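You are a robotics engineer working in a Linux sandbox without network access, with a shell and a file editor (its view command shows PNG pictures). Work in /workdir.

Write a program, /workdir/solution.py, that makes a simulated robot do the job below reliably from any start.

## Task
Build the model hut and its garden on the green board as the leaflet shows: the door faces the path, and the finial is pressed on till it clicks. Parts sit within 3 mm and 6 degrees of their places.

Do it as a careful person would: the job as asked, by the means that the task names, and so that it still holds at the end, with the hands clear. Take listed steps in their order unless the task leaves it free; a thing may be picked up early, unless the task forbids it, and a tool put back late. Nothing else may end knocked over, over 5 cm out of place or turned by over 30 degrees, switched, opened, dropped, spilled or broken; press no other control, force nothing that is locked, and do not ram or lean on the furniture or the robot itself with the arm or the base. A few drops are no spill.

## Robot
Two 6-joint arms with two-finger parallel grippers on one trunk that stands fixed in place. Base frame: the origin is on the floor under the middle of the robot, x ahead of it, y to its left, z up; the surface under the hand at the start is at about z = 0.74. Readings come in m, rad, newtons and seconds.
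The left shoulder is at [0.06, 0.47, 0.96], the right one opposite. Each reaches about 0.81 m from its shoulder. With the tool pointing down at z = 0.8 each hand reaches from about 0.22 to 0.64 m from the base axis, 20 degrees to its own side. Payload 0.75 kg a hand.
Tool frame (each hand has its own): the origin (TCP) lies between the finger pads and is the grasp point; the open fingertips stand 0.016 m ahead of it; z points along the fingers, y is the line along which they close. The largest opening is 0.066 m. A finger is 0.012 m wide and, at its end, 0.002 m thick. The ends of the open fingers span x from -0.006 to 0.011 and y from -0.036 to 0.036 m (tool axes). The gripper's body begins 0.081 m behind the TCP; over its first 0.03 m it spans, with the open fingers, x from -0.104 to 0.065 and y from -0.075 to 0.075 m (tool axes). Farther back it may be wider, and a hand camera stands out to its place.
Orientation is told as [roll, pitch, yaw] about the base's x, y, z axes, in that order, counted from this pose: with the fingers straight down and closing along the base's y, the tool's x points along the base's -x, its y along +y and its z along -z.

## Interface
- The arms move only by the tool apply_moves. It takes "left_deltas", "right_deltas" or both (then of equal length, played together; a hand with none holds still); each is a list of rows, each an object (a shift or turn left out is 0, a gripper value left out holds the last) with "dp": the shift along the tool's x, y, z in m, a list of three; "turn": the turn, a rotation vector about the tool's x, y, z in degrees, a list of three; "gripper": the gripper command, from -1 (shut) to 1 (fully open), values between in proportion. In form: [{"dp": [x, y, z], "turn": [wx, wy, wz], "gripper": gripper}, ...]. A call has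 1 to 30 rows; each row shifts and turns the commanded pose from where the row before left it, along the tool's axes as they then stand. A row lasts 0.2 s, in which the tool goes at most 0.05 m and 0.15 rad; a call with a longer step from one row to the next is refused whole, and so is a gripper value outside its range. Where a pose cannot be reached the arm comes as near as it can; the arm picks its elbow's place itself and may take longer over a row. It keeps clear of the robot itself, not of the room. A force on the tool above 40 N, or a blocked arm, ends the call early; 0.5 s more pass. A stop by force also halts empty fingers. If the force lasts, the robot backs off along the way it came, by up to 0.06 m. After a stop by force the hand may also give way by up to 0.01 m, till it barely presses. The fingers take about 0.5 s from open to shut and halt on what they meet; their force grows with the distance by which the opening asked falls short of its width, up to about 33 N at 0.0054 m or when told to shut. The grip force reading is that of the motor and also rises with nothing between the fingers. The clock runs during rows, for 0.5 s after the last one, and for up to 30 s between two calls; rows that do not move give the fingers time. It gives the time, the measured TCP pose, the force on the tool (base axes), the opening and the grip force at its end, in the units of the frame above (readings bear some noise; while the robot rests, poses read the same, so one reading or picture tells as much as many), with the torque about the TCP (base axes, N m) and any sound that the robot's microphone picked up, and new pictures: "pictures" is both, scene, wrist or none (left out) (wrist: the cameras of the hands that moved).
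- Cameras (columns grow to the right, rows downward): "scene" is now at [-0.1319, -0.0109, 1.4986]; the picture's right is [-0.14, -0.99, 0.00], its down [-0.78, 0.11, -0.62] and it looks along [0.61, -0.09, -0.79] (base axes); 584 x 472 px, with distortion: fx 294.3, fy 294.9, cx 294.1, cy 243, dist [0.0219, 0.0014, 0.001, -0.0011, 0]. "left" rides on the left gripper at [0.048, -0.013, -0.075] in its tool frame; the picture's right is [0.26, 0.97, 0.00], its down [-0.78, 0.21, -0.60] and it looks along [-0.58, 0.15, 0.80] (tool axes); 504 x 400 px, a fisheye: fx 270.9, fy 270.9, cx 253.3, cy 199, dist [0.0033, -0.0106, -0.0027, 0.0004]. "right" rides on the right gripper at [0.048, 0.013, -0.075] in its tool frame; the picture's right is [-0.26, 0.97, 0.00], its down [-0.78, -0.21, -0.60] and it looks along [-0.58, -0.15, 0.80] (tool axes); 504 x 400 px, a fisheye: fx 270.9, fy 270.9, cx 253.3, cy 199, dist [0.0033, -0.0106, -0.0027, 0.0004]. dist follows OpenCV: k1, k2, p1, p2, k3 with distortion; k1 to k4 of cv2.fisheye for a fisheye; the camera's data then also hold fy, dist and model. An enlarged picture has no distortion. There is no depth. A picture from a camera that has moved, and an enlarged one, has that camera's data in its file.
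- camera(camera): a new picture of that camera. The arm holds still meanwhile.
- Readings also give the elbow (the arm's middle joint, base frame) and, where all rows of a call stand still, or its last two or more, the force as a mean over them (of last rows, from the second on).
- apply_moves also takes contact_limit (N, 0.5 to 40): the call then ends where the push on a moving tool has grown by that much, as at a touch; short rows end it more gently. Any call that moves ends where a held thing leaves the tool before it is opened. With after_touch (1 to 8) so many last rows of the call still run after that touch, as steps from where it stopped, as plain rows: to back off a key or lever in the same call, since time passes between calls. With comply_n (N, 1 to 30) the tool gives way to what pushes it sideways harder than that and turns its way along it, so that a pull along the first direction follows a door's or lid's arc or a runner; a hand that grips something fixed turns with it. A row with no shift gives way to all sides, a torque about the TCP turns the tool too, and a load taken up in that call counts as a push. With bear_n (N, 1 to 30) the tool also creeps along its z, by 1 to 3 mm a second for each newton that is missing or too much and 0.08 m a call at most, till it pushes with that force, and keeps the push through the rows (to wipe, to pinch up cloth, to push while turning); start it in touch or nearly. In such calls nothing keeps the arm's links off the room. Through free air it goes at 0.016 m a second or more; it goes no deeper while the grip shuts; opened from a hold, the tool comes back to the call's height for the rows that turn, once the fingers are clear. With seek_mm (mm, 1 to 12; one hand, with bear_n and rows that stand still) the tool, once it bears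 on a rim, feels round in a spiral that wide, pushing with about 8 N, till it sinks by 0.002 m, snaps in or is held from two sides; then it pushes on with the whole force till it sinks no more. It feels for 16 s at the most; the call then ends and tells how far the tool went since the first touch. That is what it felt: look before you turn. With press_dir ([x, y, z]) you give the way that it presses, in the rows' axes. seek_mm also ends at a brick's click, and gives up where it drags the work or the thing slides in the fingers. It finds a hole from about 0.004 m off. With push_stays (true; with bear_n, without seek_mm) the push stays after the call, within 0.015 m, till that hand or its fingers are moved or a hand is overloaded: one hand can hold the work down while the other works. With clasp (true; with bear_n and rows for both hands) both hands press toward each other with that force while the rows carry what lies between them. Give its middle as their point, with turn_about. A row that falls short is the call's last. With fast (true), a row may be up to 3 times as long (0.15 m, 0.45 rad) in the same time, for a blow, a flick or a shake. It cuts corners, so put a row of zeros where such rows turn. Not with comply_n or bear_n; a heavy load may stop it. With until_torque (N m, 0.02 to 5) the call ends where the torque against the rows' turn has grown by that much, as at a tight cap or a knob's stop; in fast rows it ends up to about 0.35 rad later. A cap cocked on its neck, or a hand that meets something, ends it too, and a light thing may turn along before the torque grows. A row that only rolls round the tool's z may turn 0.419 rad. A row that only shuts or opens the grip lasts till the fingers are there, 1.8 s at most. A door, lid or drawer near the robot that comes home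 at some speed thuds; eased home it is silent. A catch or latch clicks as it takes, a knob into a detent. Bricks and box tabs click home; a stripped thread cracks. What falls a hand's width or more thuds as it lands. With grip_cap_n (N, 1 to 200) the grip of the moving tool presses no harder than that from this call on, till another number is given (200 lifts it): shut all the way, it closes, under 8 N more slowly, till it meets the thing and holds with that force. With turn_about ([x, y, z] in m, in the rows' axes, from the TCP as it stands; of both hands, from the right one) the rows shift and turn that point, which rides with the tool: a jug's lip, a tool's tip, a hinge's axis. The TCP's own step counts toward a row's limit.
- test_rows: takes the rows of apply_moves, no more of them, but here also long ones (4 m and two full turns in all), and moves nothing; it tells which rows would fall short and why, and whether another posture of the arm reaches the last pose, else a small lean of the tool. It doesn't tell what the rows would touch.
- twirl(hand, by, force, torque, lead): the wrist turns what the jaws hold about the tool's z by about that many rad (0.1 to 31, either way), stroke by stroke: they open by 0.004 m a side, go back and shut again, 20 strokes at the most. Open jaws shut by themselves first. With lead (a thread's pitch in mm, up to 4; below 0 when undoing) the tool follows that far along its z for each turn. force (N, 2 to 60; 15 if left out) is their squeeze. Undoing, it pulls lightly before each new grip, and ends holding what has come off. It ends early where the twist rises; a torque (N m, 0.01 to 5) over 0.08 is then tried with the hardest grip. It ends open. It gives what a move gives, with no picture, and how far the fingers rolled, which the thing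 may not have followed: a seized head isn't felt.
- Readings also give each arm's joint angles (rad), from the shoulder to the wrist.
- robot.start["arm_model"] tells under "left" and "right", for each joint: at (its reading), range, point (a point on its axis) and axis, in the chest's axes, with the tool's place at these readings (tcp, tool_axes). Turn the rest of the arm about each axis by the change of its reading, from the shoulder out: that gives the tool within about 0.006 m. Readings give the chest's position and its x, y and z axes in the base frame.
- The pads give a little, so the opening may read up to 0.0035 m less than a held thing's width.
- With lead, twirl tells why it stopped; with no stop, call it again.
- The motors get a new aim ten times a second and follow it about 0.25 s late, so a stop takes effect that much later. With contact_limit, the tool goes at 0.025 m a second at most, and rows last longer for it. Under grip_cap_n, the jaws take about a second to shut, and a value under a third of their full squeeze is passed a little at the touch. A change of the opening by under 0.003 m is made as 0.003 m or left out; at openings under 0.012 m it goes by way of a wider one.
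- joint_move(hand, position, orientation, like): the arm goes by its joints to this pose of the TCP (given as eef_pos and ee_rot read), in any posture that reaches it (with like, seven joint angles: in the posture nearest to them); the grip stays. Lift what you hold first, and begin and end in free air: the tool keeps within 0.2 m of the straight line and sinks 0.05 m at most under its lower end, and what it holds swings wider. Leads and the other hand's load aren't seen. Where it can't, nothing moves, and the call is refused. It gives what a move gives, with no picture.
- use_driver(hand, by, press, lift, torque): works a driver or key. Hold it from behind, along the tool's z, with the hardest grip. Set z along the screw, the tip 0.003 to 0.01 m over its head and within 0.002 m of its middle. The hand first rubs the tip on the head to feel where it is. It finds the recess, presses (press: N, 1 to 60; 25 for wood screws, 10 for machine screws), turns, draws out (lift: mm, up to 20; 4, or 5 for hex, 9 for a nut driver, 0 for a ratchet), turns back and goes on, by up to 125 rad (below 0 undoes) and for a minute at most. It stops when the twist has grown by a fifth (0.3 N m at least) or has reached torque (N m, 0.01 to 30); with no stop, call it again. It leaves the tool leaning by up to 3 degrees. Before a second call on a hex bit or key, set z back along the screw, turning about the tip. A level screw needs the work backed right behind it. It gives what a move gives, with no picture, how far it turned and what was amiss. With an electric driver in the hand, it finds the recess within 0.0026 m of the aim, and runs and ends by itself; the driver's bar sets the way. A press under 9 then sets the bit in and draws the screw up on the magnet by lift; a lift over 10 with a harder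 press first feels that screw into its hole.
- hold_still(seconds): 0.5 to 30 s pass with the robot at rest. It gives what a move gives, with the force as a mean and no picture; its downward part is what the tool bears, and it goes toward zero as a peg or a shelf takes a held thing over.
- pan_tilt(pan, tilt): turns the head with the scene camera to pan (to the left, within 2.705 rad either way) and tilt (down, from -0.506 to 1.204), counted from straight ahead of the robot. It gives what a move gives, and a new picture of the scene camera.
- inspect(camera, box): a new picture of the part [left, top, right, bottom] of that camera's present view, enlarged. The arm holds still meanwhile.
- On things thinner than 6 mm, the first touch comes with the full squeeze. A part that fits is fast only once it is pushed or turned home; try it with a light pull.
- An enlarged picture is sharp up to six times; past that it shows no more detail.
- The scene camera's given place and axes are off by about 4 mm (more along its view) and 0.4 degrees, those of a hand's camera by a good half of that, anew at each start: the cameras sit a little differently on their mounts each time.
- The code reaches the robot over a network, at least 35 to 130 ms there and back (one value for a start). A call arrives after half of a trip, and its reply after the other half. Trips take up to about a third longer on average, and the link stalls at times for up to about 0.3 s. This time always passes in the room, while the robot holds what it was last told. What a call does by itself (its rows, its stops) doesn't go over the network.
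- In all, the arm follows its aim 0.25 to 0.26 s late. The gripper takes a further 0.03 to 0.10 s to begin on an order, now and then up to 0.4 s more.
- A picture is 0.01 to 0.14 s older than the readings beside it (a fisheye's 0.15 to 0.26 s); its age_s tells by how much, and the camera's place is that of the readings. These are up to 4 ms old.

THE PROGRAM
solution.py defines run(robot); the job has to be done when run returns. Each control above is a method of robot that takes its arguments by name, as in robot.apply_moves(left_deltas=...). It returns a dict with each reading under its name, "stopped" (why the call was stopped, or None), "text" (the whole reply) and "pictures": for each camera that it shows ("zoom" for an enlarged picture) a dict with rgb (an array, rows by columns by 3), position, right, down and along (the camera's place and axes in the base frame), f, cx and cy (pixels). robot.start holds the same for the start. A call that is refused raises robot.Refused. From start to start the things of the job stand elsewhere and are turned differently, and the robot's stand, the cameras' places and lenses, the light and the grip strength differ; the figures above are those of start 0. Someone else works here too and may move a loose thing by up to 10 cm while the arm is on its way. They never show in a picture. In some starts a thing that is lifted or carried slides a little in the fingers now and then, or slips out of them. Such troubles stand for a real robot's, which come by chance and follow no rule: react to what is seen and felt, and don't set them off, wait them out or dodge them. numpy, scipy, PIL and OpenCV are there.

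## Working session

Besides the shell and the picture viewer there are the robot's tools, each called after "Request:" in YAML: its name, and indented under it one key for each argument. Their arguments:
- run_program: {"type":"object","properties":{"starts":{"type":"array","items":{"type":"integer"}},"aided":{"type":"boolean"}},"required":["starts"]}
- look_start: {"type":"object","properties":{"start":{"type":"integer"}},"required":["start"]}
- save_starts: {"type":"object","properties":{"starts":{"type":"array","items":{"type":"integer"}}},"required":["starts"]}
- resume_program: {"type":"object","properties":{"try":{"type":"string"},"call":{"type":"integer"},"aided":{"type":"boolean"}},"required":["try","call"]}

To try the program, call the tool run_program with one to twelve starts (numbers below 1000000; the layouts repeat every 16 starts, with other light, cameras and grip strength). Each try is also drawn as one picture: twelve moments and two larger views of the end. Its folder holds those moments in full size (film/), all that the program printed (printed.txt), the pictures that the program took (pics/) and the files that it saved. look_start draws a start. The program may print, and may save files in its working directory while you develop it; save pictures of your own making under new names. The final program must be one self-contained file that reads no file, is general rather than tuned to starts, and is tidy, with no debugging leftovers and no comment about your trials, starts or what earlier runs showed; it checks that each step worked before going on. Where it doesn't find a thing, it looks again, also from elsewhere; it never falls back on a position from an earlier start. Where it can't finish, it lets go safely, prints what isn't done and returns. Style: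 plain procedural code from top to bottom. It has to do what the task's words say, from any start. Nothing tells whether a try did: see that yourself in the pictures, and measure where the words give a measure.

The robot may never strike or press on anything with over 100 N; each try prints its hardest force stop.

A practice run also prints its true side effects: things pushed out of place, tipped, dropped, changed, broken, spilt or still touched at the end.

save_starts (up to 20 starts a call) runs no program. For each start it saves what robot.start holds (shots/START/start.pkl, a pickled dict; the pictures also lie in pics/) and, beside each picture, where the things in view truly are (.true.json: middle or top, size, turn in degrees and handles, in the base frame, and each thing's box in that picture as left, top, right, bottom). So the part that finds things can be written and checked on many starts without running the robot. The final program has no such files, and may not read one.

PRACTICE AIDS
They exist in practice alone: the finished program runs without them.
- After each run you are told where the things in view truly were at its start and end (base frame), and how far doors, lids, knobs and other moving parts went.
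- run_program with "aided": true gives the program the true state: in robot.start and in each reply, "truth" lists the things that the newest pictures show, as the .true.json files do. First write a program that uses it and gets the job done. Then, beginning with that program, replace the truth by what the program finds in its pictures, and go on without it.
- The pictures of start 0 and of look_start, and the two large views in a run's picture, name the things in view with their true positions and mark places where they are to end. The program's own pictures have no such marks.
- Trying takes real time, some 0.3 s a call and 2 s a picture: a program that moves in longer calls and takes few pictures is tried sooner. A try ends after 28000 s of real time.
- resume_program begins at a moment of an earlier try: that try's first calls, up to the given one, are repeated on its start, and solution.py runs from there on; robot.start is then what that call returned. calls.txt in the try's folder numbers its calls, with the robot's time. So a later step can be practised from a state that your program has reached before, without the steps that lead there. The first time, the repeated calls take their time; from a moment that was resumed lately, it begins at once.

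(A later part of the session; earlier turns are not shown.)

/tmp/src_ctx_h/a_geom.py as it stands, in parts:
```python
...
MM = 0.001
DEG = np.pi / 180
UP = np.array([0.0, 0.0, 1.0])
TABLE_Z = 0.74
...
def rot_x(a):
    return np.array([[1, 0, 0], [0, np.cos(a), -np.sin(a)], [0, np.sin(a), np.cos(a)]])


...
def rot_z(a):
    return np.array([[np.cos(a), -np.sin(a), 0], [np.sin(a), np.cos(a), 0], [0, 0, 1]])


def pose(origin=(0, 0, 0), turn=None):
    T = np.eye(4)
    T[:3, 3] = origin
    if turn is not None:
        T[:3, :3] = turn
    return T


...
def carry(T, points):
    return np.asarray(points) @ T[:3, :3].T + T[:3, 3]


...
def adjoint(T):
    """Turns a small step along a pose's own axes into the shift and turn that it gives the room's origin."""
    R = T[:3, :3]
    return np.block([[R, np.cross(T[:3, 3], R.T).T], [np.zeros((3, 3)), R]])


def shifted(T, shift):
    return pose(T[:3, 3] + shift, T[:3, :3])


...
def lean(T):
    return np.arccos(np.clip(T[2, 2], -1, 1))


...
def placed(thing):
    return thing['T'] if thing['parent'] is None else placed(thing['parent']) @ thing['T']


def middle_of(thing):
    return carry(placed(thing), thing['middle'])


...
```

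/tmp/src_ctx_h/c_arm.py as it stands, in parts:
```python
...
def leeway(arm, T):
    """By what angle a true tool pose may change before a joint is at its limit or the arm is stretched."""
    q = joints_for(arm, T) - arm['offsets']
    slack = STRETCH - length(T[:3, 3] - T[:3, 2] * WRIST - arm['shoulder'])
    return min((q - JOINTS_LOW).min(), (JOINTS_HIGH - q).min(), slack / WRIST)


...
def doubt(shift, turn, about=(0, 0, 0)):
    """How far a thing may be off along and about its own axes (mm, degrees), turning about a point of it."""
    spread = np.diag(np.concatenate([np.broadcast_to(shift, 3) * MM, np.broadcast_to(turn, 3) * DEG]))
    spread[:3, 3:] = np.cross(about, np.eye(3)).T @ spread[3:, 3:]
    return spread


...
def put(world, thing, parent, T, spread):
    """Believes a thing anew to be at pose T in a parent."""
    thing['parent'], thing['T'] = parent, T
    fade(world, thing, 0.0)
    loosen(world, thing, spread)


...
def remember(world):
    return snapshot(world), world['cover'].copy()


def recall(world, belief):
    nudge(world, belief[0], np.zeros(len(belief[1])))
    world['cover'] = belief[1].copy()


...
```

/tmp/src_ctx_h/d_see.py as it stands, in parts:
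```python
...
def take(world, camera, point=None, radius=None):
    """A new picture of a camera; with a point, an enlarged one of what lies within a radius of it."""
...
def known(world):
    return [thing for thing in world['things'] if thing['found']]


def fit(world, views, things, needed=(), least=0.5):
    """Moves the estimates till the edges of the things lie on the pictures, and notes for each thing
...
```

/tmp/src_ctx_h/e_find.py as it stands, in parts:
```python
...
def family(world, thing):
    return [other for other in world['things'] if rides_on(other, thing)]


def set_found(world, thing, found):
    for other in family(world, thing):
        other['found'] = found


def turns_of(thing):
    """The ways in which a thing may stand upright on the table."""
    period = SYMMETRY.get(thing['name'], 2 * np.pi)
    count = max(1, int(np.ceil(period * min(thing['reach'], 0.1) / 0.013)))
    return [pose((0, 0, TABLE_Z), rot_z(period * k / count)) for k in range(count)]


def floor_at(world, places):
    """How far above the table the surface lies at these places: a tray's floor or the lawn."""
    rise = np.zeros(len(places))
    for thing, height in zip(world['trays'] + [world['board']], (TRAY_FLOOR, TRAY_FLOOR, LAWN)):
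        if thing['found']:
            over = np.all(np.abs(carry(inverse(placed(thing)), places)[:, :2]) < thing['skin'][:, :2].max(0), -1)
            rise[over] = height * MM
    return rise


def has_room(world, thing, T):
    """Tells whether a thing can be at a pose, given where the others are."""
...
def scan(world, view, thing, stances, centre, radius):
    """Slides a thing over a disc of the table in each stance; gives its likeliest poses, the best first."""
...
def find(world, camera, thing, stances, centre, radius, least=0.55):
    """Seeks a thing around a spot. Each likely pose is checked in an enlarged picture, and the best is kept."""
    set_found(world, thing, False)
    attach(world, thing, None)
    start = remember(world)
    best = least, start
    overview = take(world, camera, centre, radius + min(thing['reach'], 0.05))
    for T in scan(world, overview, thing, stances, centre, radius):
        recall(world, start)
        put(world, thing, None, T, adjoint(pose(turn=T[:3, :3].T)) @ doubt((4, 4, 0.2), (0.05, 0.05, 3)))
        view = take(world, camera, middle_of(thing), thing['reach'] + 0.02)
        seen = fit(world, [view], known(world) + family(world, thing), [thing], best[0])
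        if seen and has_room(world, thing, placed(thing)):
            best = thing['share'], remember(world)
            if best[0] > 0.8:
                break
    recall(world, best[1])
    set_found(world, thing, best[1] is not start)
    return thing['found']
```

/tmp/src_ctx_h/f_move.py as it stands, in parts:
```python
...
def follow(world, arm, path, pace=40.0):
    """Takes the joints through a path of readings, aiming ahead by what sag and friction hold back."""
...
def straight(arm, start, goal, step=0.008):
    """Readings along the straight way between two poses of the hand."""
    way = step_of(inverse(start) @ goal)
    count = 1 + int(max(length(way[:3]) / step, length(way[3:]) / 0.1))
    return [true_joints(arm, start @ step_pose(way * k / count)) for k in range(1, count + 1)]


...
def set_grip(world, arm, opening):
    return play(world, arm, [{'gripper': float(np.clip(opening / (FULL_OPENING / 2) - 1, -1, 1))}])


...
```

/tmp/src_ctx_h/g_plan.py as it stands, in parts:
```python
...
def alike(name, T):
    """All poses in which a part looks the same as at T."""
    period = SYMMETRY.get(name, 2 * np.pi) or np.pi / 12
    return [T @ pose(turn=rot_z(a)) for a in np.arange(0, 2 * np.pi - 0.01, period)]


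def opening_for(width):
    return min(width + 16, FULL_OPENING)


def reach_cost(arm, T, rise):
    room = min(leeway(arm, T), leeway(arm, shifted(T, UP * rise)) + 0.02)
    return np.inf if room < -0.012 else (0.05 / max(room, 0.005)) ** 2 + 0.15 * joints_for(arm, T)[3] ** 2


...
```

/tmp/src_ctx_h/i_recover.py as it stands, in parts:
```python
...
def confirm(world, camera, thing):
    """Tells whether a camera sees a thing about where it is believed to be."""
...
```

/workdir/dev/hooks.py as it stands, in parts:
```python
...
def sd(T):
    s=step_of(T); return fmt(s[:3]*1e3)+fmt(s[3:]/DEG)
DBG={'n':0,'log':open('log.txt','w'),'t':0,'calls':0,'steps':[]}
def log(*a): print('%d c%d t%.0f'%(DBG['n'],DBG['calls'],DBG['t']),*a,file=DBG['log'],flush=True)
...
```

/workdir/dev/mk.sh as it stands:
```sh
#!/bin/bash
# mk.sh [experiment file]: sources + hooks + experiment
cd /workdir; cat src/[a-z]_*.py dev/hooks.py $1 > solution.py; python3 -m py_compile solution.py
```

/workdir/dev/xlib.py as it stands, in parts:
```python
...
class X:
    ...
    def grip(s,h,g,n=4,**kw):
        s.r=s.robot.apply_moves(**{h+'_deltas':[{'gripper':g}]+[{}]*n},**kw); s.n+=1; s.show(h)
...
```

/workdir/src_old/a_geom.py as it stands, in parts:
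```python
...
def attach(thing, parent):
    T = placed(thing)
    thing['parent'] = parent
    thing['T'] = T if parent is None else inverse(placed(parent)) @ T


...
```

```bash
cd /workdir; grep -n "find(\|turns_of\|ROUND\b" src/*.py | cut -c1-170; cat dev/res.sh; cat dev/e_res.py; ls runs/042_start2074/*.pkl | tr '\n' ' '; grep -n "def lean\|def rot_x\|def shifted\|def doubt" -A4 src/a_geom.py src/*.py | head -50; grep -n "^from\|^import" src/*.py
```

```text
src/b_kit.py:89:ROUND = [name for name, _, _ in TRAY] + ['barrel', 'finial']
src/b_kit.py:90:SYMMETRY = {'post': np.pi / 2, 'plain wall': np.pi, 'fence': np.pi, **{name: 0.0 for name in ROUND}}
src/e_find.py:27:        part['sunk'] = 0.0 if part['name'] in ROUND and part['name'] != 'trunk' else 0.013
src/e_find.py:41:def turns_of(thing):
src/e_find.py:103:def find(world, camera, thing, stances, centre, radius, least=0.55):
src/i_recover.py:19:    centre, stances = middle_of(thing) * (1, 1, 0) + UP * (TABLE_Z + 0.02), turns_of(thing)
src/i_recover.py:24:            if confirm(world, camera, thing) or find(world, camera, thing, stances, centre, 0.12):
src/i_recover.py:29:    return any(find(world, world['head'], thing, stances, spot, 0.15) for spot in spots)
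src/j_board.py:25:            find(world, world['head'], thing, turns_of(thing), WORK_MIDDLE + (0, 0.5 * pan, 0), 0.6 - 0.4 * abs(pan))
src/j_board.py:28:    find(world, world['head'], world['leaflet'], facing, WORK_MIDDLE + (0.25, 0, 0), 0.35, 0.2)
src/j_board.py:34:                find(world, arm['camera'], thing, turns_of(thing), spot, 0.2)
#!/bin/bash
# res.sh try call [extra python run before build]
cd /workdir; cat > dev/e_res.py <<F

def _run(robot):
    world=resume(robot.r,'/workdir/runs/$1/w$2.pkl'); DBG['world']=world
    $3
    build(world)
    for arm in world['arms']: park(world,arm)
    print([s['name'] for s in world['steps'] if s['part'] is None])
F
dev/mk.sh dev/e_res.py

def _run(robot):
    world=resume(robot.r,'/workdir/runs/031_start2007/w70.pkl'); DBG['world']=world
    
    build(world)
    for arm in world['arms']: park(world,arm)
    print([s['name'] for s in world['steps'] if s['part'] is None])
runs/042_start2074/k005.pkl runs/042_start2074/k007.pkl runs/042_start2074/k177.pkl runs/042_start2074/k178.pkl runs/042_start2074/k179.pkl runs/042_start2074/k180.pkl runs/042_start2074/steps.pkl runs/042_start2074/w1057.pkl runs/042_start2074/w1118.pkl runs/042_start2074/w1177.pkl runs/042_start2074/w134.pkl runs/042_start2074/w178.pkl runs/042_start2074/w224.pkl runs/042_start2074/w273.pkl runs/042_start2074/w336.pkl runs/042_start2074/w399.pkl runs/042_start2074/w460.pkl runs/042_start2074/w523.pkl runs/042_start2074/w571.pkl runs/042_start2074/w612.pkl runs/042_start2074/w656.pkl runs/042_start2074/w731.pkl runs/042_start2074/w776.pkl runs/042_start2074/w81.pkl runs/042_start2074/w829.pkl runs/042_start2074/w871.pkl runs/042_start2074/w904.pkl runs/042_start2074/w995.pkl src/a_geom.py:18:def rot_x(a):
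src/a_geom.py-19-    return np.array([[1, 0, 0], [0, np.cos(a), -np.sin(a)], [0, np.sin(a), np.cos(a)]])
src/a_geom.py-20-
src/a_geom.py-21-
src/a_geom.py-22-def rot_y(a):
--
src/a_geom.py:68:def shifted(T, shift):
src/a_geom.py-69-    return pose(T[:3, 3] + shift, T[:3, :3])
src/a_geom.py-70-
src/a_geom.py-71-
src/a_geom.py-72-def heading(T):
--
src/a_geom.py:76:def lean(T):
src/a_geom.py-77-    return np.arccos(np.clip(T[2, 2], -1, 1))
src/a_geom.py-78-
src/a_geom.py-79-
src/a_geom.py-80-def wrapped(angle, period=2 * np.pi):
--
src/a_geom.py:18:def rot_x(a):
src/a_geom.py-19-    return np.array([[1, 0, 0], [0, np.cos(a), -np.sin(a)], [0, np.sin(a), np.cos(a)]])
src/a_geom.py-20-
src/a_geom.py-21-
src/a_geom.py-22-def rot_y(a):
--
src/a_geom.py:68:def shifted(T, shift):
src/a_geom.py-69-    return pose(T[:3, 3] + shift, T[:3, :3])
src/a_geom.py-70-
src/a_geom.py-71-
src/a_geom.py-72-def heading(T):
--
src/a_geom.py:76:def lean(T):
src/a_geom.py-77-    return np.arccos(np.clip(T[2, 2], -1, 1))
src/a_geom.py-78-
src/a_geom.py-79-
src/a_geom.py-80-def wrapped(angle, period=2 * np.pi):
--
src/c_arm.py:116:def doubt(shift, turn, about=(0, 0, 0)):
src/c_arm.py-117-    """How far a thing may be off along and about its own axes (mm, degrees), turning about a point of it."""
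src/c_arm.py-118-    spread = np.diag(np.concatenate([np.broadcast_to(shift, 3) * MM, np.broadcast_to(turn, 3) * DEG]))
src/c_arm.py-119-    spread[:3, 3:] = np.cross(about, np.eye(3)).T @ spread[3:, 3:]
src/c_arm.py-120-    return spread
src/a_geom.py:2:from itertools import islice, product
src/a_geom.py:4:import cv2
src/a_geom.py:5:import numpy as np
src/a_geom.py:6:from scipy.linalg import block_diag
src/a_geom.py:7:from scipy.spatial import ConvexHull
src/a_geom.py:8:from scipy.spatial.transform import Rotation
```

```bash
cd /workdir; cat src/b_kit.py | sed -n 1,175p; sed -n 1,60p src/j_board.py
```

```text
# ---------------------------------------------------------------- the kit

COLOURS = {'table': (215, 180, 135), 'lawn': (145, 205, 115), 'hole': (73, 113, 57), 'path': (255, 240, 180),
           'bark': (150, 105, 75), 'holder': (195, 150, 104), 'wall': (255, 215, 88), 'white': (245, 235, 215),
           'pane': (115, 155, 200), 'tile': (215, 115, 78), 'peg': (230, 185, 130), 'blue': (90, 130, 190),
           'gold': (235, 185, 75), 'fir': (85, 145, 88), 'leaf': (133, 212, 99), 'dark': (50, 48, 48),
           'shade': (15, 42, 20), 'paper': (250, 255, 255)}
STUFFS = list(COLOURS)

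HUT = (-35.0, 30.0)
POST_HOLES = [(HUT[0] + a, HUT[1] + b) for a in (-38, 38) for b in (-38, 38)]
FENCE_SLOTS = [(-92.0, -80.0), (25.0, -80.0), (92.0, -80.0)]
TREE_HOLE = (90.0, 52.0)
BARREL_HOLE = (66.0, -22.0)
LAWN = 20.0


def board_solids():
    top = (LAWN, LAWN + 0.05)
    solids = [box(span(0, 260), span(0, 200), (1.5, LAWN), 'lawn')]
    solids += [box(span(x, 20.8), span(y, 20.8), top, 'hole', True) for x, y in POST_HOLES]
    solids += [box(span(x, 53), span(y, 6.8), top, 'hole', True) for x, y in FENCE_SLOTS]
    solids += turned([(8.4, z) for z in top], 'hole', TREE_HOLE, True)
    solids += turned([(13.4, z) for z in top], 'hole', BARREL_HOLE, True)
    path = [(-58, -99), (-11.4, -99), (-23.6, -10.7), (-45.8, -10.7)]
    return solids + [hull([(x, y, z) for x, y in path for z in top], 'path', True)]


def post_solids():
    ridges = [box(span(x, 5.95), span(y, 5.95), (0.2, 79.9), 'bark') for x in (-6.8, 6.8) for y in (-6.8, 6.8)]
    return ridges + [box(span(0, 9.7), span(0, 9.7), (0.22, 79.88), 'bark')]


def wall_solids(kind):
    """A wall runs along its x; its door or window shows on both faces."""
    solids = [box(span(0, 63.4), span(0, 5.7), (0.3, 69.6), 'wall')]
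    if kind == 'door':
        solids.append(box(span(0, 25.6), span(0, 9.2), (0.5, 43.7), 'bark'))
    if kind == 'window':
        solids.append(box(span(0, 25.5), span(0, 9.0), (28.2, 53.5), 'white'))
        solids += [box(span(x, 9.7), span(0, 9.2), span(z, 9.7), 'pane') for x in (-5.8, 5.8) for z in (35, 46.6)]
    return solids


def fence_solids():
    solids = [box(span(0, 51.4), span(0, 5.6), (0.2, 15.6), 'white'),
              box(span(0, 46), span(0, 3.9), (28.2, 32.8), 'white')]
    for x in (-21.3, -7.1, 7.1, 21.3):
        outline = [(x - 4.4, 15), (x + 4.4, 15), (x + 4.4, 39), (x, 43.7), (x - 4.4, 39)]
        solids.append(hull([(a, y, z) for a, z in outline for y in (-2.8, 2.8)], 'white'))
    return solids


def block(width, depth, height):
    return [box(span(0, width), span(0, depth), (0, height), 'dark')]


SHAPES = {
    'post': shape(post_solids(), block(20, 20, 80)),
    'door wall': shape(wall_solids('door'), block(64, 6, 70)),
    'window wall': shape(wall_solids('window'), block(64, 6, 70)),
    'plain wall': shape(wall_solids('plain'), block(64, 6, 70)),
    'fence': shape(fence_solids(), block(52, 6, 44)),
    'barrel': shape(turned([(12, 0), (13, 1), (13, 40.6), (11.8, 41.8)], 'blue')),
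    'finial': shape(turned([(12, 0), (11.9, 11.4), (11.1, 15), (6, 20), (4, 25), (1.5, 28.5), (0.4, 29.2)], 'gold')),
    'large roof': shape(turned([(32.5, 0), (34, 1.5), (34, 8.5)], 'peg') + turned([(70.3, 8.5), (63.7, 27.5)], 'tile')
                        + turned([(14, 27.5), (14, 40.2), (12.3, 41.8)], 'peg')),
    'medium roof': shape(turned([(64.2, 0), (49.3, 19.7)], 'tile')
                         + turned([(14, 19.7), (14, 32.2), (12.3, 33.8)], 'peg')),
    'small roof': shape(turned([(50.2, 0), (37.4, 12), (23, 20.5), (7, 24.3)], 'tile')
                        + turned([(7, 24.3), (7, 36.2), (5.4, 37.8)], 'peg')),
    'trunk': shape(turned([(7, 0), (8, 1), (8, 54.8)], 'bark') + turned([(4, 54.8), (4, 93.7), (3, 94.7)], 'peg')),
    'wide crown': shape(turned([(23.6, 0), (27.3, 6.7), (28.1, 15.2), (21, 23.7)], 'fir')
                        + turned([(4.4, 23.7), (4.4, 23.75)], 'shade', flat=True)),
    'small crown': shape(turned([(16.8, 0), (20, 3.9), (20.2, 12), (15.9, 20), (11.6, 25), (2, 29)], 'leaf')),
}
WEIGHTS = {'large roof': 1.5, 'medium roof': 1.1, 'small roof': 0.5}  # in N

# How the kit is packed in its two trays.
RACK = ([('post', x, 125) for x in (-90, -30, 30, 90)]
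        + [('window wall', -55, 60), ('plain wall', 55, 60), ('window wall', -55, -5), ('door wall', 55, -5)]
        + [('fence', x, -70) for x in (-83, 0, 83)] + [('barrel', -55, -125), ('finial', 50, -125)])
TRAY = [('trunk', 85, 135), ('large roof', -55, 90), ('medium roof', -60, -75), ('small roof', 76, -108),
        ('wide crown', 86, 2), ('small crown', 85, 78)]
TRAY_FLOOR = 4.0
TRAY_HALF = np.array([135.0, 170.0])
ROUND = [name for name, _, _ in TRAY] + ['barrel', 'finial']
SYMMETRY = {'post': np.pi / 2, 'plain wall': np.pi, 'fence': np.pi, **{name: 0.0 for name in ROUND}}


def tray_shape(holders):
    x, y = TRAY_HALF
    rims = [box(span(side * (x - 2.5), 5), (-y, y), (0, 12), 'table') for side in (-1, 1)]
    rims += [box((-x, x), span(side * (y - 2.5), 5), (0, 12), 'table') for side in (-1, 1)]
    return shape(holders, rims + [solid for solid in holders if not solid['flat']])


def rack_solids():
    height = (TRAY_FLOOR, 15.8)
    solids = [box(span(0, 215.8), span(125, 35.8), height, 'holder')]
    solids += [box(span(x, 22), span(125, 22), (15.8, 15.85), 'bark', True) for kind, x, _ in RACK if kind == 'post']
    for kind, x, y in RACK:
        if 'wall' in kind or kind == 'fence':
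            half = 26 if kind == 'fence' else 32
            for side in (-1, 1):
                solids.append(box(span(x + side * (half + 2.35), 3), span(y, 7.5), height, 'holder'))
                solids += [box(span(x + side * (half - 1.45), 10.6), span(y + face * 5.6, 3.7), height, 'holder')
                           for face in (-1, 1)]
    return solids


def stand_solids():
    _, x, y = TRAY[0]
    hole = turned([(9, 17.7), (9, 17.75)], 'bark', (x, y), True)
    return [box(span(x, 35.6), span(y, 35.6), (TRAY_FLOOR, 17.7), 'holder')] + hole


def leaflet_solids():
    """The leaflet leans back on its stand; its x runs along its foot."""
    return [hull([(x, y, z) for x in (-210, 210) for y, z in ((0, 2), (150, 258), (150, 0))], 'paper')]


# ---------------------------------------------------------------- getting ready

WORK_MIDDLE = np.array([0.45, 0.0, TABLE_Z])
HEAD_TILT = 0.9


def aim_head(world, pan, tilt):
    picture = world['robot'].pan_tilt(pan=pan, tilt=tilt)['pictures']['scene']
    head = world['head']
    put(world, head, None, given_pose(picture), doubt((3, 3, 6), 0.4))
    head.update(given=given_pose(picture), whole=make_view(picture, head))


def survey(world):
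    """Finds the board, the trays with their parts and the leaflet.
    For what isn't seen ahead, the head turns aside, and then the hands look from above."""
    needed = [world['board']] + world['trays']
    for pan in (0.0, 0.45, -0.45):
        missing = [thing for thing in needed if not thing['found']]
        if missing:
            aim_head(world, pan, HEAD_TILT)
        for thing in missing:
            find(world, world['head'], thing, turns_of(thing), WORK_MIDDLE + (0, 0.5 * pan, 0), 0.6 - 0.4 * abs(pan))
    aim_head(world, 0.0, HEAD_TILT)
    facing = [pose((0, 0, TABLE_Z), rot_z(a * DEG)) for a in range(-120, -59, 4)]
    find(world, world['head'], world['leaflet'], facing, WORK_MIDDLE + (0.25, 0, 0), 0.35, 0.2)
    for aside, arm in product((0.0, 0.3), world['arms']):
        missing = [thing for thing in needed if not thing['found']]
        spot = WORK_MIDDLE + (0, aside * np.sign(arm['shoulder'][1]), 0)
        if missing and peer(world, arm, spot, 0, 0, 0.28):
            for thing in missing:
                find(world, arm['camera'], thing, turns_of(thing), spot, 0.2)
    return all(thing['found'] for thing in needed)


def calibrate(world, arm):
    """Looks at the board and at the arm's own tray from several sides, which tells how its readings are off.
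    If the board has been moved meanwhile, the pictures don't agree, and it begins again."""
    board = world['board']
    own = [middle_of(part) for part in world['parts'] if middle_of(part)[1] * arm['shoulder'][1] > 0]
    for _ in range(3):
        start, lawn = remember(world), middle_of(board)
        tray = np.mean(own or [lawn], 0)
        sights = [(lawn, 0, 0, 0.14), (lawn, 80, 25, 0.14), (lawn, 155, -15, 0.12), (tray, 110, 0, 0.12),
                  (tray, 10, 30, 0.12), (tray, -80, -30, 0.12), (lawn, -150, 20, 0.12), (lawn, -70, -25, 0.12)]
        for target, roll, swing, height in sights:
            if peer(world, arm, target, roll, swing, height):
                fit(world, [take(world, arm['camera'])], known(world), [board] if target is lawn else [], 0.45)
        park(world, arm)
        if confirm(world, world['head'], board):
            return
        recall(world, start)
        if not seek(world, board):
            return


SLIDE_ERROR = np.array([6.0, 0.0, 0.0]) * MM  # a slide may end this much short of its goal, or beyond it
IN_PLACE = 0.044  # so far from its berth the board may be left
```

```bash
cd /workdir; python3 - <<'E'
import re
p='src/e_find.py'; s=open(p).read()
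s=s.replace('''def floor_at(world, places):''','''def leanings_of(thing):
    """The ways in which a roof or a crown may lean on an edge, each with its lowest point on the table."""
    rings = (1, 2, 3) if thing['name'].endswith(('roof', 'crown')) else ()
    turns = [pose(turn=rot_z(k * np.pi / 3 / ring) @ rot_x(ring * 8.5 * MM / thing['reach']))
             for ring in rings for k in range(6 * ring)]
    return [shifted(T, UP * TABLE_Z - min(carry(T, thing['skin']), key=lambda point: point[2])) for T in turns]


def floor_at(world, places):''')
old=s[s.index('def find(world'):s.index("    recall(world, best[1])\n    set_found(world, thing, best[1] is not start)")]
new='''def find(world, camera, thing, stances, centre, radius, least=0.55, leanings=()):
    """Seeks a thing around a spot, upright first. Each likely pose is checked in an enlarged picture."""
    set_found(world, thing, False)
    attach(world, thing, None)
    start = remember(world)
    best = least, start
    overview = take(world, camera, centre, radius + min(thing['reach'], 0.05))
    for T in (T for group in (stances, leanings) for T in scan(world, overview, thing, group, centre, radius)):
        recall(world, start)
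        spread, odds = (doubt((4, 4, 0.2), (0.05, 0.05, 3)), 0.0) if lean(T) < DEG else (doubt((4, 4, 2), 6), 0.06)
        put(world, thing, None, T, adjoint(pose(turn=T[:3, :3].T)) @ spread)
        view = take(world, camera, middle_of(thing), thing['reach'] + 0.02)
        seen = fit(world, [view], known(world) + family(world, thing), [thing], best[0] + odds)
        if seen and has_room(world, thing, placed(thing)):
            best = thing['share'] - odds, remember(world)
            if best[0] > 0.8:
                break
'''
s=s.replace(old,new); open(p,'w').write(s)
p='src/i_recover.py'; s=open(p).read()
s=s.replace('''            if confirm(world, camera, thing) or find(world, camera, thing, stances, centre, 0.12):
''','''            if confirm(world, camera, thing) or find(world, camera, thing, stances, centre, 0.12, 0.55, leanings):
''').replace('''    centre, stances = middle_of(thing) * (1, 1, 0) + UP * (TABLE_Z + 0.02), turns_of(thing)
''','''    centre = middle_of(thing) * (1, 1, 0) + UP * (TABLE_Z + 0.02)
    stances, leanings = turns_of(thing), leanings_of(thing)
''')
open(p,'w').write(s)
p='src/g_plan.py'; s=open(p).read()
s=s.replace('''def reach_cost(arm, T, rise):
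    room = min(leeway(arm, T), leeway(arm, shifted(T, UP * rise)) + 0.02)
''','''def reach_cost(arm, T, rise):
    """What it costs to have the hand at T and a little above. It comes straight down, so it has to close level."""
    room = min(leeway(arm, T), leeway(arm, shifted(T, UP * rise)) + 0.02)
''')
open(p,'w').write(s)
E
grep -n "reach_cost" src/*.py | cut -c1-160; grep -n "def shape" -A22 src/a_geom.py; grep -n "def fit" -A48 src/d_see.py
```

```text
src/g_plan.py:36:def reach_cost(arm, T, rise):
src/g_plan.py:67:    return sorted([(reach_cost(arm, at @ grip, rise), at) for at in alike(name, T)], key=lambda option: option[0])
src/h_handle.py:323:        cost = reach_cost(arm, T, 0.02) + (tilt / 0.3) ** 2 + 6 * askew ** 2 + away
src/j_board.py:119:        cost += reach_cost(arm, placed(board) @ grip, HOVER) + reach_cost(arm, goal @ grip, HOVER)
153:def shape(solids, bulk=None):
154-    """What a thing looks like (solids) and the room that it takes (bulk)."""
155-    bulk = [solid for solid in solids if not solid['flat']] if bulk is None else bulk
156-    skin = skin_of(bulk)
157-    middle = (skin.min(0) + skin.max(0)) / 2
158-    return {'solids': solids, 'bulk': bulk, 'skin': skin, 'middle': middle, 'reach': length(skin - middle).max()}
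159-
160-
161-def distance_to(solids, points):
162-    """The signed distance of the nearest of the points from the solids; it errs on the small side."""
163-    nearest = 9.0
164-    for solid in solids:
165-        if 'planes' in solid:
166-            away = (points @ solid['planes'][:, :3].T + solid['planes'][:, 3]).max(-1)
167-        else:
168-            x, y, r0, z0, _, z1 = solid['cone']
169-            side = (length(points[..., :2] - (x, y)) - r0) * solid['side'][0] + (points[..., 2] - z0) * solid['side'][1]
170-            away = np.maximum(side, np.maximum(z0 - points[..., 2], points[..., 2] - z1))
171-        nearest = min(nearest, away.min(initial=9.0))
172-    return nearest
173-
174-
175-def gap_between(one, other, T, enough):
369:def fit(world, views, things, needed=(), least=0.5):
370-    """Moves the estimates till the edges of the things lie on the pictures, and notes for each thing
371-    how many of its colour edges were in sight and what share was found. Keeps the result only if the needed show."""
372-    homes = snapshot(world)
373-    values, ways = np.linalg.eigh(world['cover'])
374-    spread = ways * np.sqrt(np.maximum(values, 0))
375-    guess = search(world, all_edges(world, views, things, 11.0), spread)
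376-    for stage, reach in enumerate((4.0, 2.5, 1.7, 1.3)):
377-        nudge(world, homes, spread @ guess)
378-        if stage % 2 == 0:
379-            groups = all_edges(world, views, things, 7.0)
380-        rows, misses, trust = [np.zeros((0, len(spread)))], [np.zeros(0)], [np.zeros(0)]
381-        for edges in groups:
382-            spots, motion = edge_motion(world, edges, spread)
383-            edges['miss'], edges['like'] = match(edges, spots, reach, 0.3 * (stage > 1))
384-            rows.append(np.einsum('ni,nij->nj', edges['across'] / edges['grain'][:, None], motion))
385-            misses.append(edges['miss'] / edges['grain'])
386-            trust.append(edges['like'])
387-        rows, misses, trust = np.concatenate(rows), np.concatenate(misses), np.concatenate(trust)
388-        step = np.zeros(len(spread))
389-        for scale in reach * np.array([0.7, 0.5, 0.35, 0.3]):
390-            weight = 0.6 * trust / (1 + ((misses - rows @ step) / scale) ** 2) ** 1.5
391-            normal = rows.T @ (rows * weight[:, None]) + np.eye(len(spread))
392-            step = np.linalg.solve(normal, rows.T @ (weight * misses) - guess)
393-        guess = guess + step
394-    for thing in world['things']:
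395-        hits = [np.zeros(0)] + [(np.minimum(edges['like'] / 0.45, 1) * (np.abs(edges['miss']) < 0.9 * edges['grain']))[
396-            edges['coloured'] & (edges['owner'] == index)] for edges in groups
397-            for index, other in enumerate(edges['things']) if rides_on(other, thing)]
398-        hits = np.concatenate(hits)
399-        thing['count'], thing['share'] = len(hits), hits.sum() / max(len(hits), 1)
400-    good = all(thing['count'] >= 8 and thing['share'] >= least for thing in needed)
401-    nudge(world, homes, spread @ guess * good)
402-    if good:
403-        world['cover'] = spread @ np.linalg.solve(normal, spread.T)
404-    return good
```

```bash
cd /workdir; python3 - <<'E'
p='src/g_plan.py'; s=open(p).read()
s=s.replace('''    """What it costs to have the hand at T and a little above. It comes straight down, so it has to close level."""
''','')
s=s.replace('''    return sorted([(reach_cost(arm, at @ grip, rise), at) for at in alike(name, T)], key=lambda option: option[0])
''','''    """The poses that are like T, by the cost of reach. The hand comes straight down, so it has to close level."""
    options = [(reach_cost(arm, at @ grip, rise) if abs(at[2] @ grip[:, 1]) < 0.2 else np.inf, at)
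               for at in alike(name, T)]
    return sorted(options, key=lambda option: option[0])
''')
open(p,'w').write(s)
E
dev/res.sh 042_start2074 995 "world['steps'][13]['failures']=0"; tail -8 solution.py
```

```text
    log('END',*['%s%s'%(x['name'][:2],fmt(np.array(miss_of(x,x['part']))/(MM,MM,DEG))) for x in DBG.get('world',{'steps':[]})['steps'] if x['part']]); pickle.dump(DBG['steps'],open('steps.pkl','wb'))

def _run(robot):
    world=resume(robot.r,'/workdir/runs/042_start2074/w995.pkl'); DBG['world']=world
    world['steps'][13]['failures']=0
    build(world)
    for arm in world['arms']: park(world,arm)
    print([s['name'] for s in world['steps'] if s['part'] is None])
```

Request:
resume_program:
  try: "042_start2074"
  call: 995

```text
start 2074: the program ran to its end; ended at 2489 s after 713 calls; force stops 0; side effects: none; picture: runs/043_start2074/film.png
truly, at the start (base frame, m): green garden board middle [0.484, 0.0, 0.75], turned 26.0 degrees; grooved corner post middle [0.57, 0.395, 0.784], turned -90.0 degrees; grooved corner post middle [0.57, 0.335, 0.784], turned -90.0 degrees; grooved corner post middle [0.57, 0.275, 0.784], turned -90.0 degrees; grooved corner post middle [0.57, 0.215, 0.784], turned -90.0 degrees; plain wall panel middle [0.505, 0.25, 0.779], turned -90.0 degrees; window wall panel middle [0.44, 0.36, 0.779], turned -90.0 degrees; window wall panel middle [0.505, 0.36, 0.779], turned -90.0 degrees; door wall panel middle [0.44, 0.25, 0.779], turned -90.0 degrees; large roof tier middle [0.533, -0.247, 0.765], turned -87.0 degrees; medium roof tier middle [0.368, -0.25, 0.761], turned -87.0 degrees; small roof tier middle [0.341, -0.387, 0.763], turned -87.0 degrees; tree trunk middle [0.584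, -0.385, 0.791], turned -87.0 degrees; wide tree crown middle [0.452, -0.392, 0.756], turned -87.0 degrees; small tree crown middle [0.527, -0.388, 0.758], turned -87.0 degrees; rain barrel middle [0.32, 0.36, 0.765], turned -90.0 degrees
truly, at the end (base frame, m): green garden board middle [0.454, 0.011, 0.75], turned 6.0 degrees; grooved corner post middle [0.383, -0.004, 0.79], turned -84.0 degrees; grooved corner post middle [0.375, 0.071, 0.79], turned -84.0 degrees; grooved corner post middle [0.459, 0.003, 0.79], turned -84.0 degrees; window wall panel middle [0.379, 0.033, 0.795], turned -84.0 degrees; door wall panel middle [0.422, 0.0, 0.795], turned 7.0 degrees; large roof tier middle [0.417, 0.038, 0.843], turned 171.0 degrees; medium roof tier middle [0.418, 0.038, 0.867], turned 170.0 degrees; small roof tier middle [0.418, 0.037, 0.889], turned 155.0 degrees; tree trunk middle [0.539, 0.072, 0.797], turned -22.0 degrees; wide tree crown middle [0.538, 0.072, 0.817], turned -50.0 degrees; small tree crown middle [0.539, 0.071, 0.843], turned -54.0 degrees; rain barrel middle [0.522, -0.005, 0.771], turned -70.0 degrees; picket fence middle [0.371, -0.078, 0.771], turned -175.0 degrees; picket fence middle [0.488, -0.066, 0.771], turned -174.0 degrees; picket fence middle [0.555, -0.059, 0.771], turned 6.0 degrees
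[]
```

```bash
cd /workdir; R=runs/043_start2074; grep -v "  cr " $R/log.txt | head -70 | cut -c1-200
```

```text
0 c0 t0 > draw_near [457.4 5.8 739.9][0.0 -0.1 4.7]
0 c0 t0 < draw_near None [457.4 5.8 739.9][0.0 -0.1 4.7]
0 c0 t0 DUMP wide crown
0 c0 t0 > seek wide crown[360 -77 760]
1 c1 t0 fit ['s'] False 0.3s wide crown 0.17/51 [0.0 0.0 0.0][0.0 0.0 0.0] |
2 c3 t0 fit ['s'] False 0.3s wide crown 0.43/35 [0.0 0.0 0.0][0.0 0.0 0.0] |
3 c4 t0 fit ['s'] False 0.2s wide crown 0.36/36 [0.0 0.0 0.0][0.0 0.0 0.0] |
4 c5 t0 fit ['s'] True 0.2s wide crown 0.93/48 [-0.7 -0.8 0.7][-5.9 2.7 -0.2] |
4 c5 t0 < seek True wide crown[345.9 -107.3 758.3][45.7 2.6 1.0]
4 c5 t0 > grasp right wide crown tilt -24
5 c10 t1452 fit ['r', 'r', 's'] True 0.5s wide crown 0.84/261 [1.7 -2.4 -1.2][-1.5 0.4 -0.2] |
5 c10 t1452 > line_up [2.1 -4.7 40.6][0.3 -0.6 0.2]
5 c12 t1457 < line_up True [-0.4 2.0 14.1][0.1 0.2 0.1]
6 c15 t1457 fit ['r', 'r', 's'] True 0.4s wide crown 0.85/252 [0.0 -0.1 -0.1][-0.1 -0.0 -0.2] |
6 c22 t1469 < grasp True w54.3 [-0.2 0.0 0.3][-0.0 -0.0 0.0]
6 c22 t1469 > lift 
7 c28 t1474 fit ['r', 'r', 's'] True 0.5s wide crown 0.80/201 [0.2 -1.0 0.5][-0.3 -0.2 -0.1] |
7 c28 t1474 < lift True 
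7 c28 t1474 > place wide crown via
8 c33 t1483 fit ['r', 'r', 's'] True 1.0s wide crown 0.78/185 [0.2 -0.1 0.0][-0.1 -0.2 0.0] board 0.87/689 [-0.0 -0.1 0.0][-0.0 0.0 -0.0] |
8 c33 t1483 > line_up [-0.2 -3.3 25.5][-0.1 0.2 0.0]
8 c34 t1486 < line_up True [0.6 0.5 11.5][0.3 -0.0 -0.5]
9 c37 t1486 fit ['r', 'r', 's'] True 0.6s wide crown 0.70/189 [0.1 -0.1 0.1][0.1 -0.0 0.0] board 0.89/607 [0.0 0.0 0.0][-0.0 -0.0 0.0] |
10 c37 t1486 fit ['r', 'r', 's'] True 0.9s wide crown 0.71/186 [0.2 -0.0 0.1][0.2 -0.2 0.1] board 0.89/607 [0.0 0.0 0.0][-0.0 -0.0 0.0] |
11 c37 t1486 fit ['r', 'r', 's'] True 0.9s wide crown 0.70/187 [0.3 -0.0 0.1][0.2 -0.4 0.1] board 0.89/607 [0.0 0.0 0.0][-0.0 -0.0 0.0] |
11 c37 t1486 > sink [0.9 1.8 11.9][0.2 0.0 -0.5]
11 c43 t1499 < sink 0.0004 [-0.4 -0.0 0.4][0.0 -0.0 0.4]
12 c46 t1499 fit ['r', 'r', 's'] True 0.9s wide crown 0.77/205 [0.1 0.2 0.2][-0.1 -0.0 0.0] |
13 c51 t1505 fit ['r', 'r', 's'] True 0.9s wide crown 0.73/241 [0.5 0.9 -0.1][-0.0 -0.0 -0.0] board 0.84/988 [0.0 -0.0 0.0][-0.0 -0.0 -0.0] |
14 c51 t1505 fit ['r', 'r', 's'] True 1.0s wide crown 0.74/239 [0.5 1.1 -0.4][0.0 -0.3 -0.4] board 0.84/986 [0.0 -0.0 0.0][-0.0 0.0 -0.0] |
15 c51 t1505 fit ['r', 'r', 's'] True 1.0s wide crown 0.69/236 [0.5 1.1 -0.4][3.6 0.3 0.5] board 0.84/981 [0.0 -0.0 0.0][-0.0 0.0 -0.0] |
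15 c51 t1505 < place True [1.0 -0.1 0.0]
15 c51 t1505 DUMP wide crown
15 c51 t1505 > grasp left wide crown tilt -36
16 c58 t1529 fit ['l', 'l', 's'] True 0.8s wide crown 0.74/217 [0.1 -0.1 -0.1][0.0 0.0 0.0] | leaflet=0.07/51
17 c58 t1529 fit ['l', 'l', 's'] True 0.8s wide crown 0.72/216 [0.5 -0.2 -0.6][0.1 -0.3 -0.0] | leaflet=0.07/51
18 c58 t1529 fit ['l', 'l', 's'] True 0.8s wide crown 0.81/190 [0.6 -0.2 -0.7][0.0 -0.3 0.0] | leaflet=0.07/51
18 c58 t1529 > line_up [-4.3 5.9 32.7][1.5 0.1 -0.5]
18 c60 t1535 < line_up True [1.7 -0.3 14.9][0.2 0.2 0.1]
19 c63 t1535 fit ['l', 'l', 's'] True 0.5s wide crown 0.80/214 [-0.0 -0.0 -0.0][-0.0 0.0 -0.0] | leaflet=0.21/72
19 c74 t1554 < grasp True w54.3 [2.2 0.0 3.9][-0.0 -0.1 0.0]
19 c74 t1554 > lift 
20 c80 t1559 fit ['l', 'l', 's'] True 0.8s wide crown 0.83/175 [-0.3 0.3 1.4][0.0 -0.5 0.0] | leaflet=0.26/70
20 c80 t1559 < lift True 
20 c80 t1559 > place wide crown
21 c85 t1569 fit ['l', 'l', 's'] True 0.9s wide crown 0.77/195 [-1.7 -0.2 -1.3][-0.1 0.4 -0.1] trunk 0.98/135 [0.0 -0.0 0.4][-0.0 -0.2 0.0] | leaflet=0.21/61
21 c85 t1569 > line_up [-0.3 2.5 21.4][0.6 0.9 -0.0]
21 c86 t1572 < line_up True [-2.0 0.2 3.8][0.1 0.2 -0.1]
22 c89 t1572 fit ['l', 'l', 's'] True 0.6s wide crown 0.77/248 [-0.1 -0.1 -0.2][-0.0 -0.0 0.0] trunk 0.99/144 [0.0 0.0 -0.0][0.0 0.0 0.0] | leaflet=0.22/47
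22 c89 t1572 > sink [-2.7 -0.5 4.0][0.1 0.2 -0.1]
22 c94 t1582 > has_slid 
23 c97 t1582 fit ['l', 'l', 's'] True 0.7s wide crown 0.78/204 [-0.2 0.0 -0.0][0.0 0.1 -0.0] | leaflet=0.29/50
23 c97 t1582 < has_slid False 
23 c98 t1584 > has_slid 
24 c101 t1584 fit ['l', 'l', 's'] True 0.7s wide crown 0.79/205 [-0.3 0.1 -0.2][0.1 0.1 -0.0] | leaflet=0.29/50
24 c101 t1584 < has_slid False 
24 c104 t1590 > has_slid 
25 c107 t1590 fit ['l', 'l', 's'] True 0.6s wide crown 0.78/168 [-0.4 0.0 -0.3][0.0 0.1 -0.0] | leaflet=0.21/44
25 c107 t1590 < has_slid False 
25 c109 t1594 < sink 0.0025 [-0.5 1.0 -37.5][0.2 0.1 -0.3]
26 c112 t1594 fit ['l', 'l', 's'] True 0.8s wide crown 0.75/159 [-0.4 -0.0 -0.1][0.0 0.1 -0.0] | leaflet=0.22/42
27 c112 t1594 fit ['l', 'l', 's'] True 0.8s wide crown 0.77/160 [-0.6 0.0 -0.1][0.1 0.4 0.0] | leaflet=0.22/42
28 c112 t1594 fit ['l', 'l', 's'] True 0.8s wide crown 0.77/157 [-0.5 0.1 -0.1][0.1 0.3 0.1] | leaflet=0.22/42
29 c120 t1606 fit ['l', 'l', 's'] True 0.8s wide crown 0.70/197 [-0.5 -0.5 0.7][0.2 -0.1 -0.0] board 0.88/908 [0.1 -0.0 0.0][0.0 -0.0 -0.0] | leaflet=0.33/49
30 c120 t1606 fit ['l', 'l', 's'] True 0.9s wide crown 0.76/203 [-0.5 0.2 1.0][-1.6 -0.8 0.0] board 0.89/913 [0.1 -0.0 0.0][-0.0 -0.0 -0.0] | leaflet=0.31/49
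31 c120 t1606 fit ['l', 'l', 's'] True 1.0s wide crown 0.78/201 [-0.6 -0.9 0.3][-3.1 -0.9 -3.9] board 0.90/916 [0.1 -0.0 0.0][-0.0 -0.0 -0.0] | leaflet=0.29/49
31 c120 t1606 < place True [0.6 1.0 1.8]
31 c120 t1606 DUMP small crown
31 c120 t1606 > grasp right small crown tilt 0
32 c126 t1642 fit ['r', 'r', 's'] True 0.2s small crown 0.93/171 [0.9 -0.4 0.0][-0.0 -0.0 0.5] |
```

```bash
cd /workdir; cat > dev/e17.py <<'E'

_place0=place
def place(world,arm,step):
    name=arm['holds']['name']; key=(name,arm['name'])
    if name.endswith(('roof','crown')) and key not in DBG.setdefault('dropped',set()):
        DBG['dropped'].add(key)
        rng=np.random.default_rng(int(abs(placed(arm['hand'])[0,3])*1e7)%100000)
        T=placed(arm['hand']); a=rng.uniform(0,2*np.pi); d=rng.uniform(10,28)*MM
        follow(world,arm,straight(arm,T,shifted(T,rot_z(a)[:,0]*d+UP*0.003)),15.0)
        log('DROP',name,'%.0f mm at %.0f'%(d/MM,a/DEG),sd(placed(arm['holds'])))
        set_grip(world,arm,opening_for(arm['width']))
        return False
    return _place0(world,arm,step)
E
rm -rf runs/042_*/pics runs/043_*/pics; dev/mk.sh dev/e17.py; df -h /workdir | tail -1
```

```text
/dev/vda        252G   47G   35G  58% /
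```

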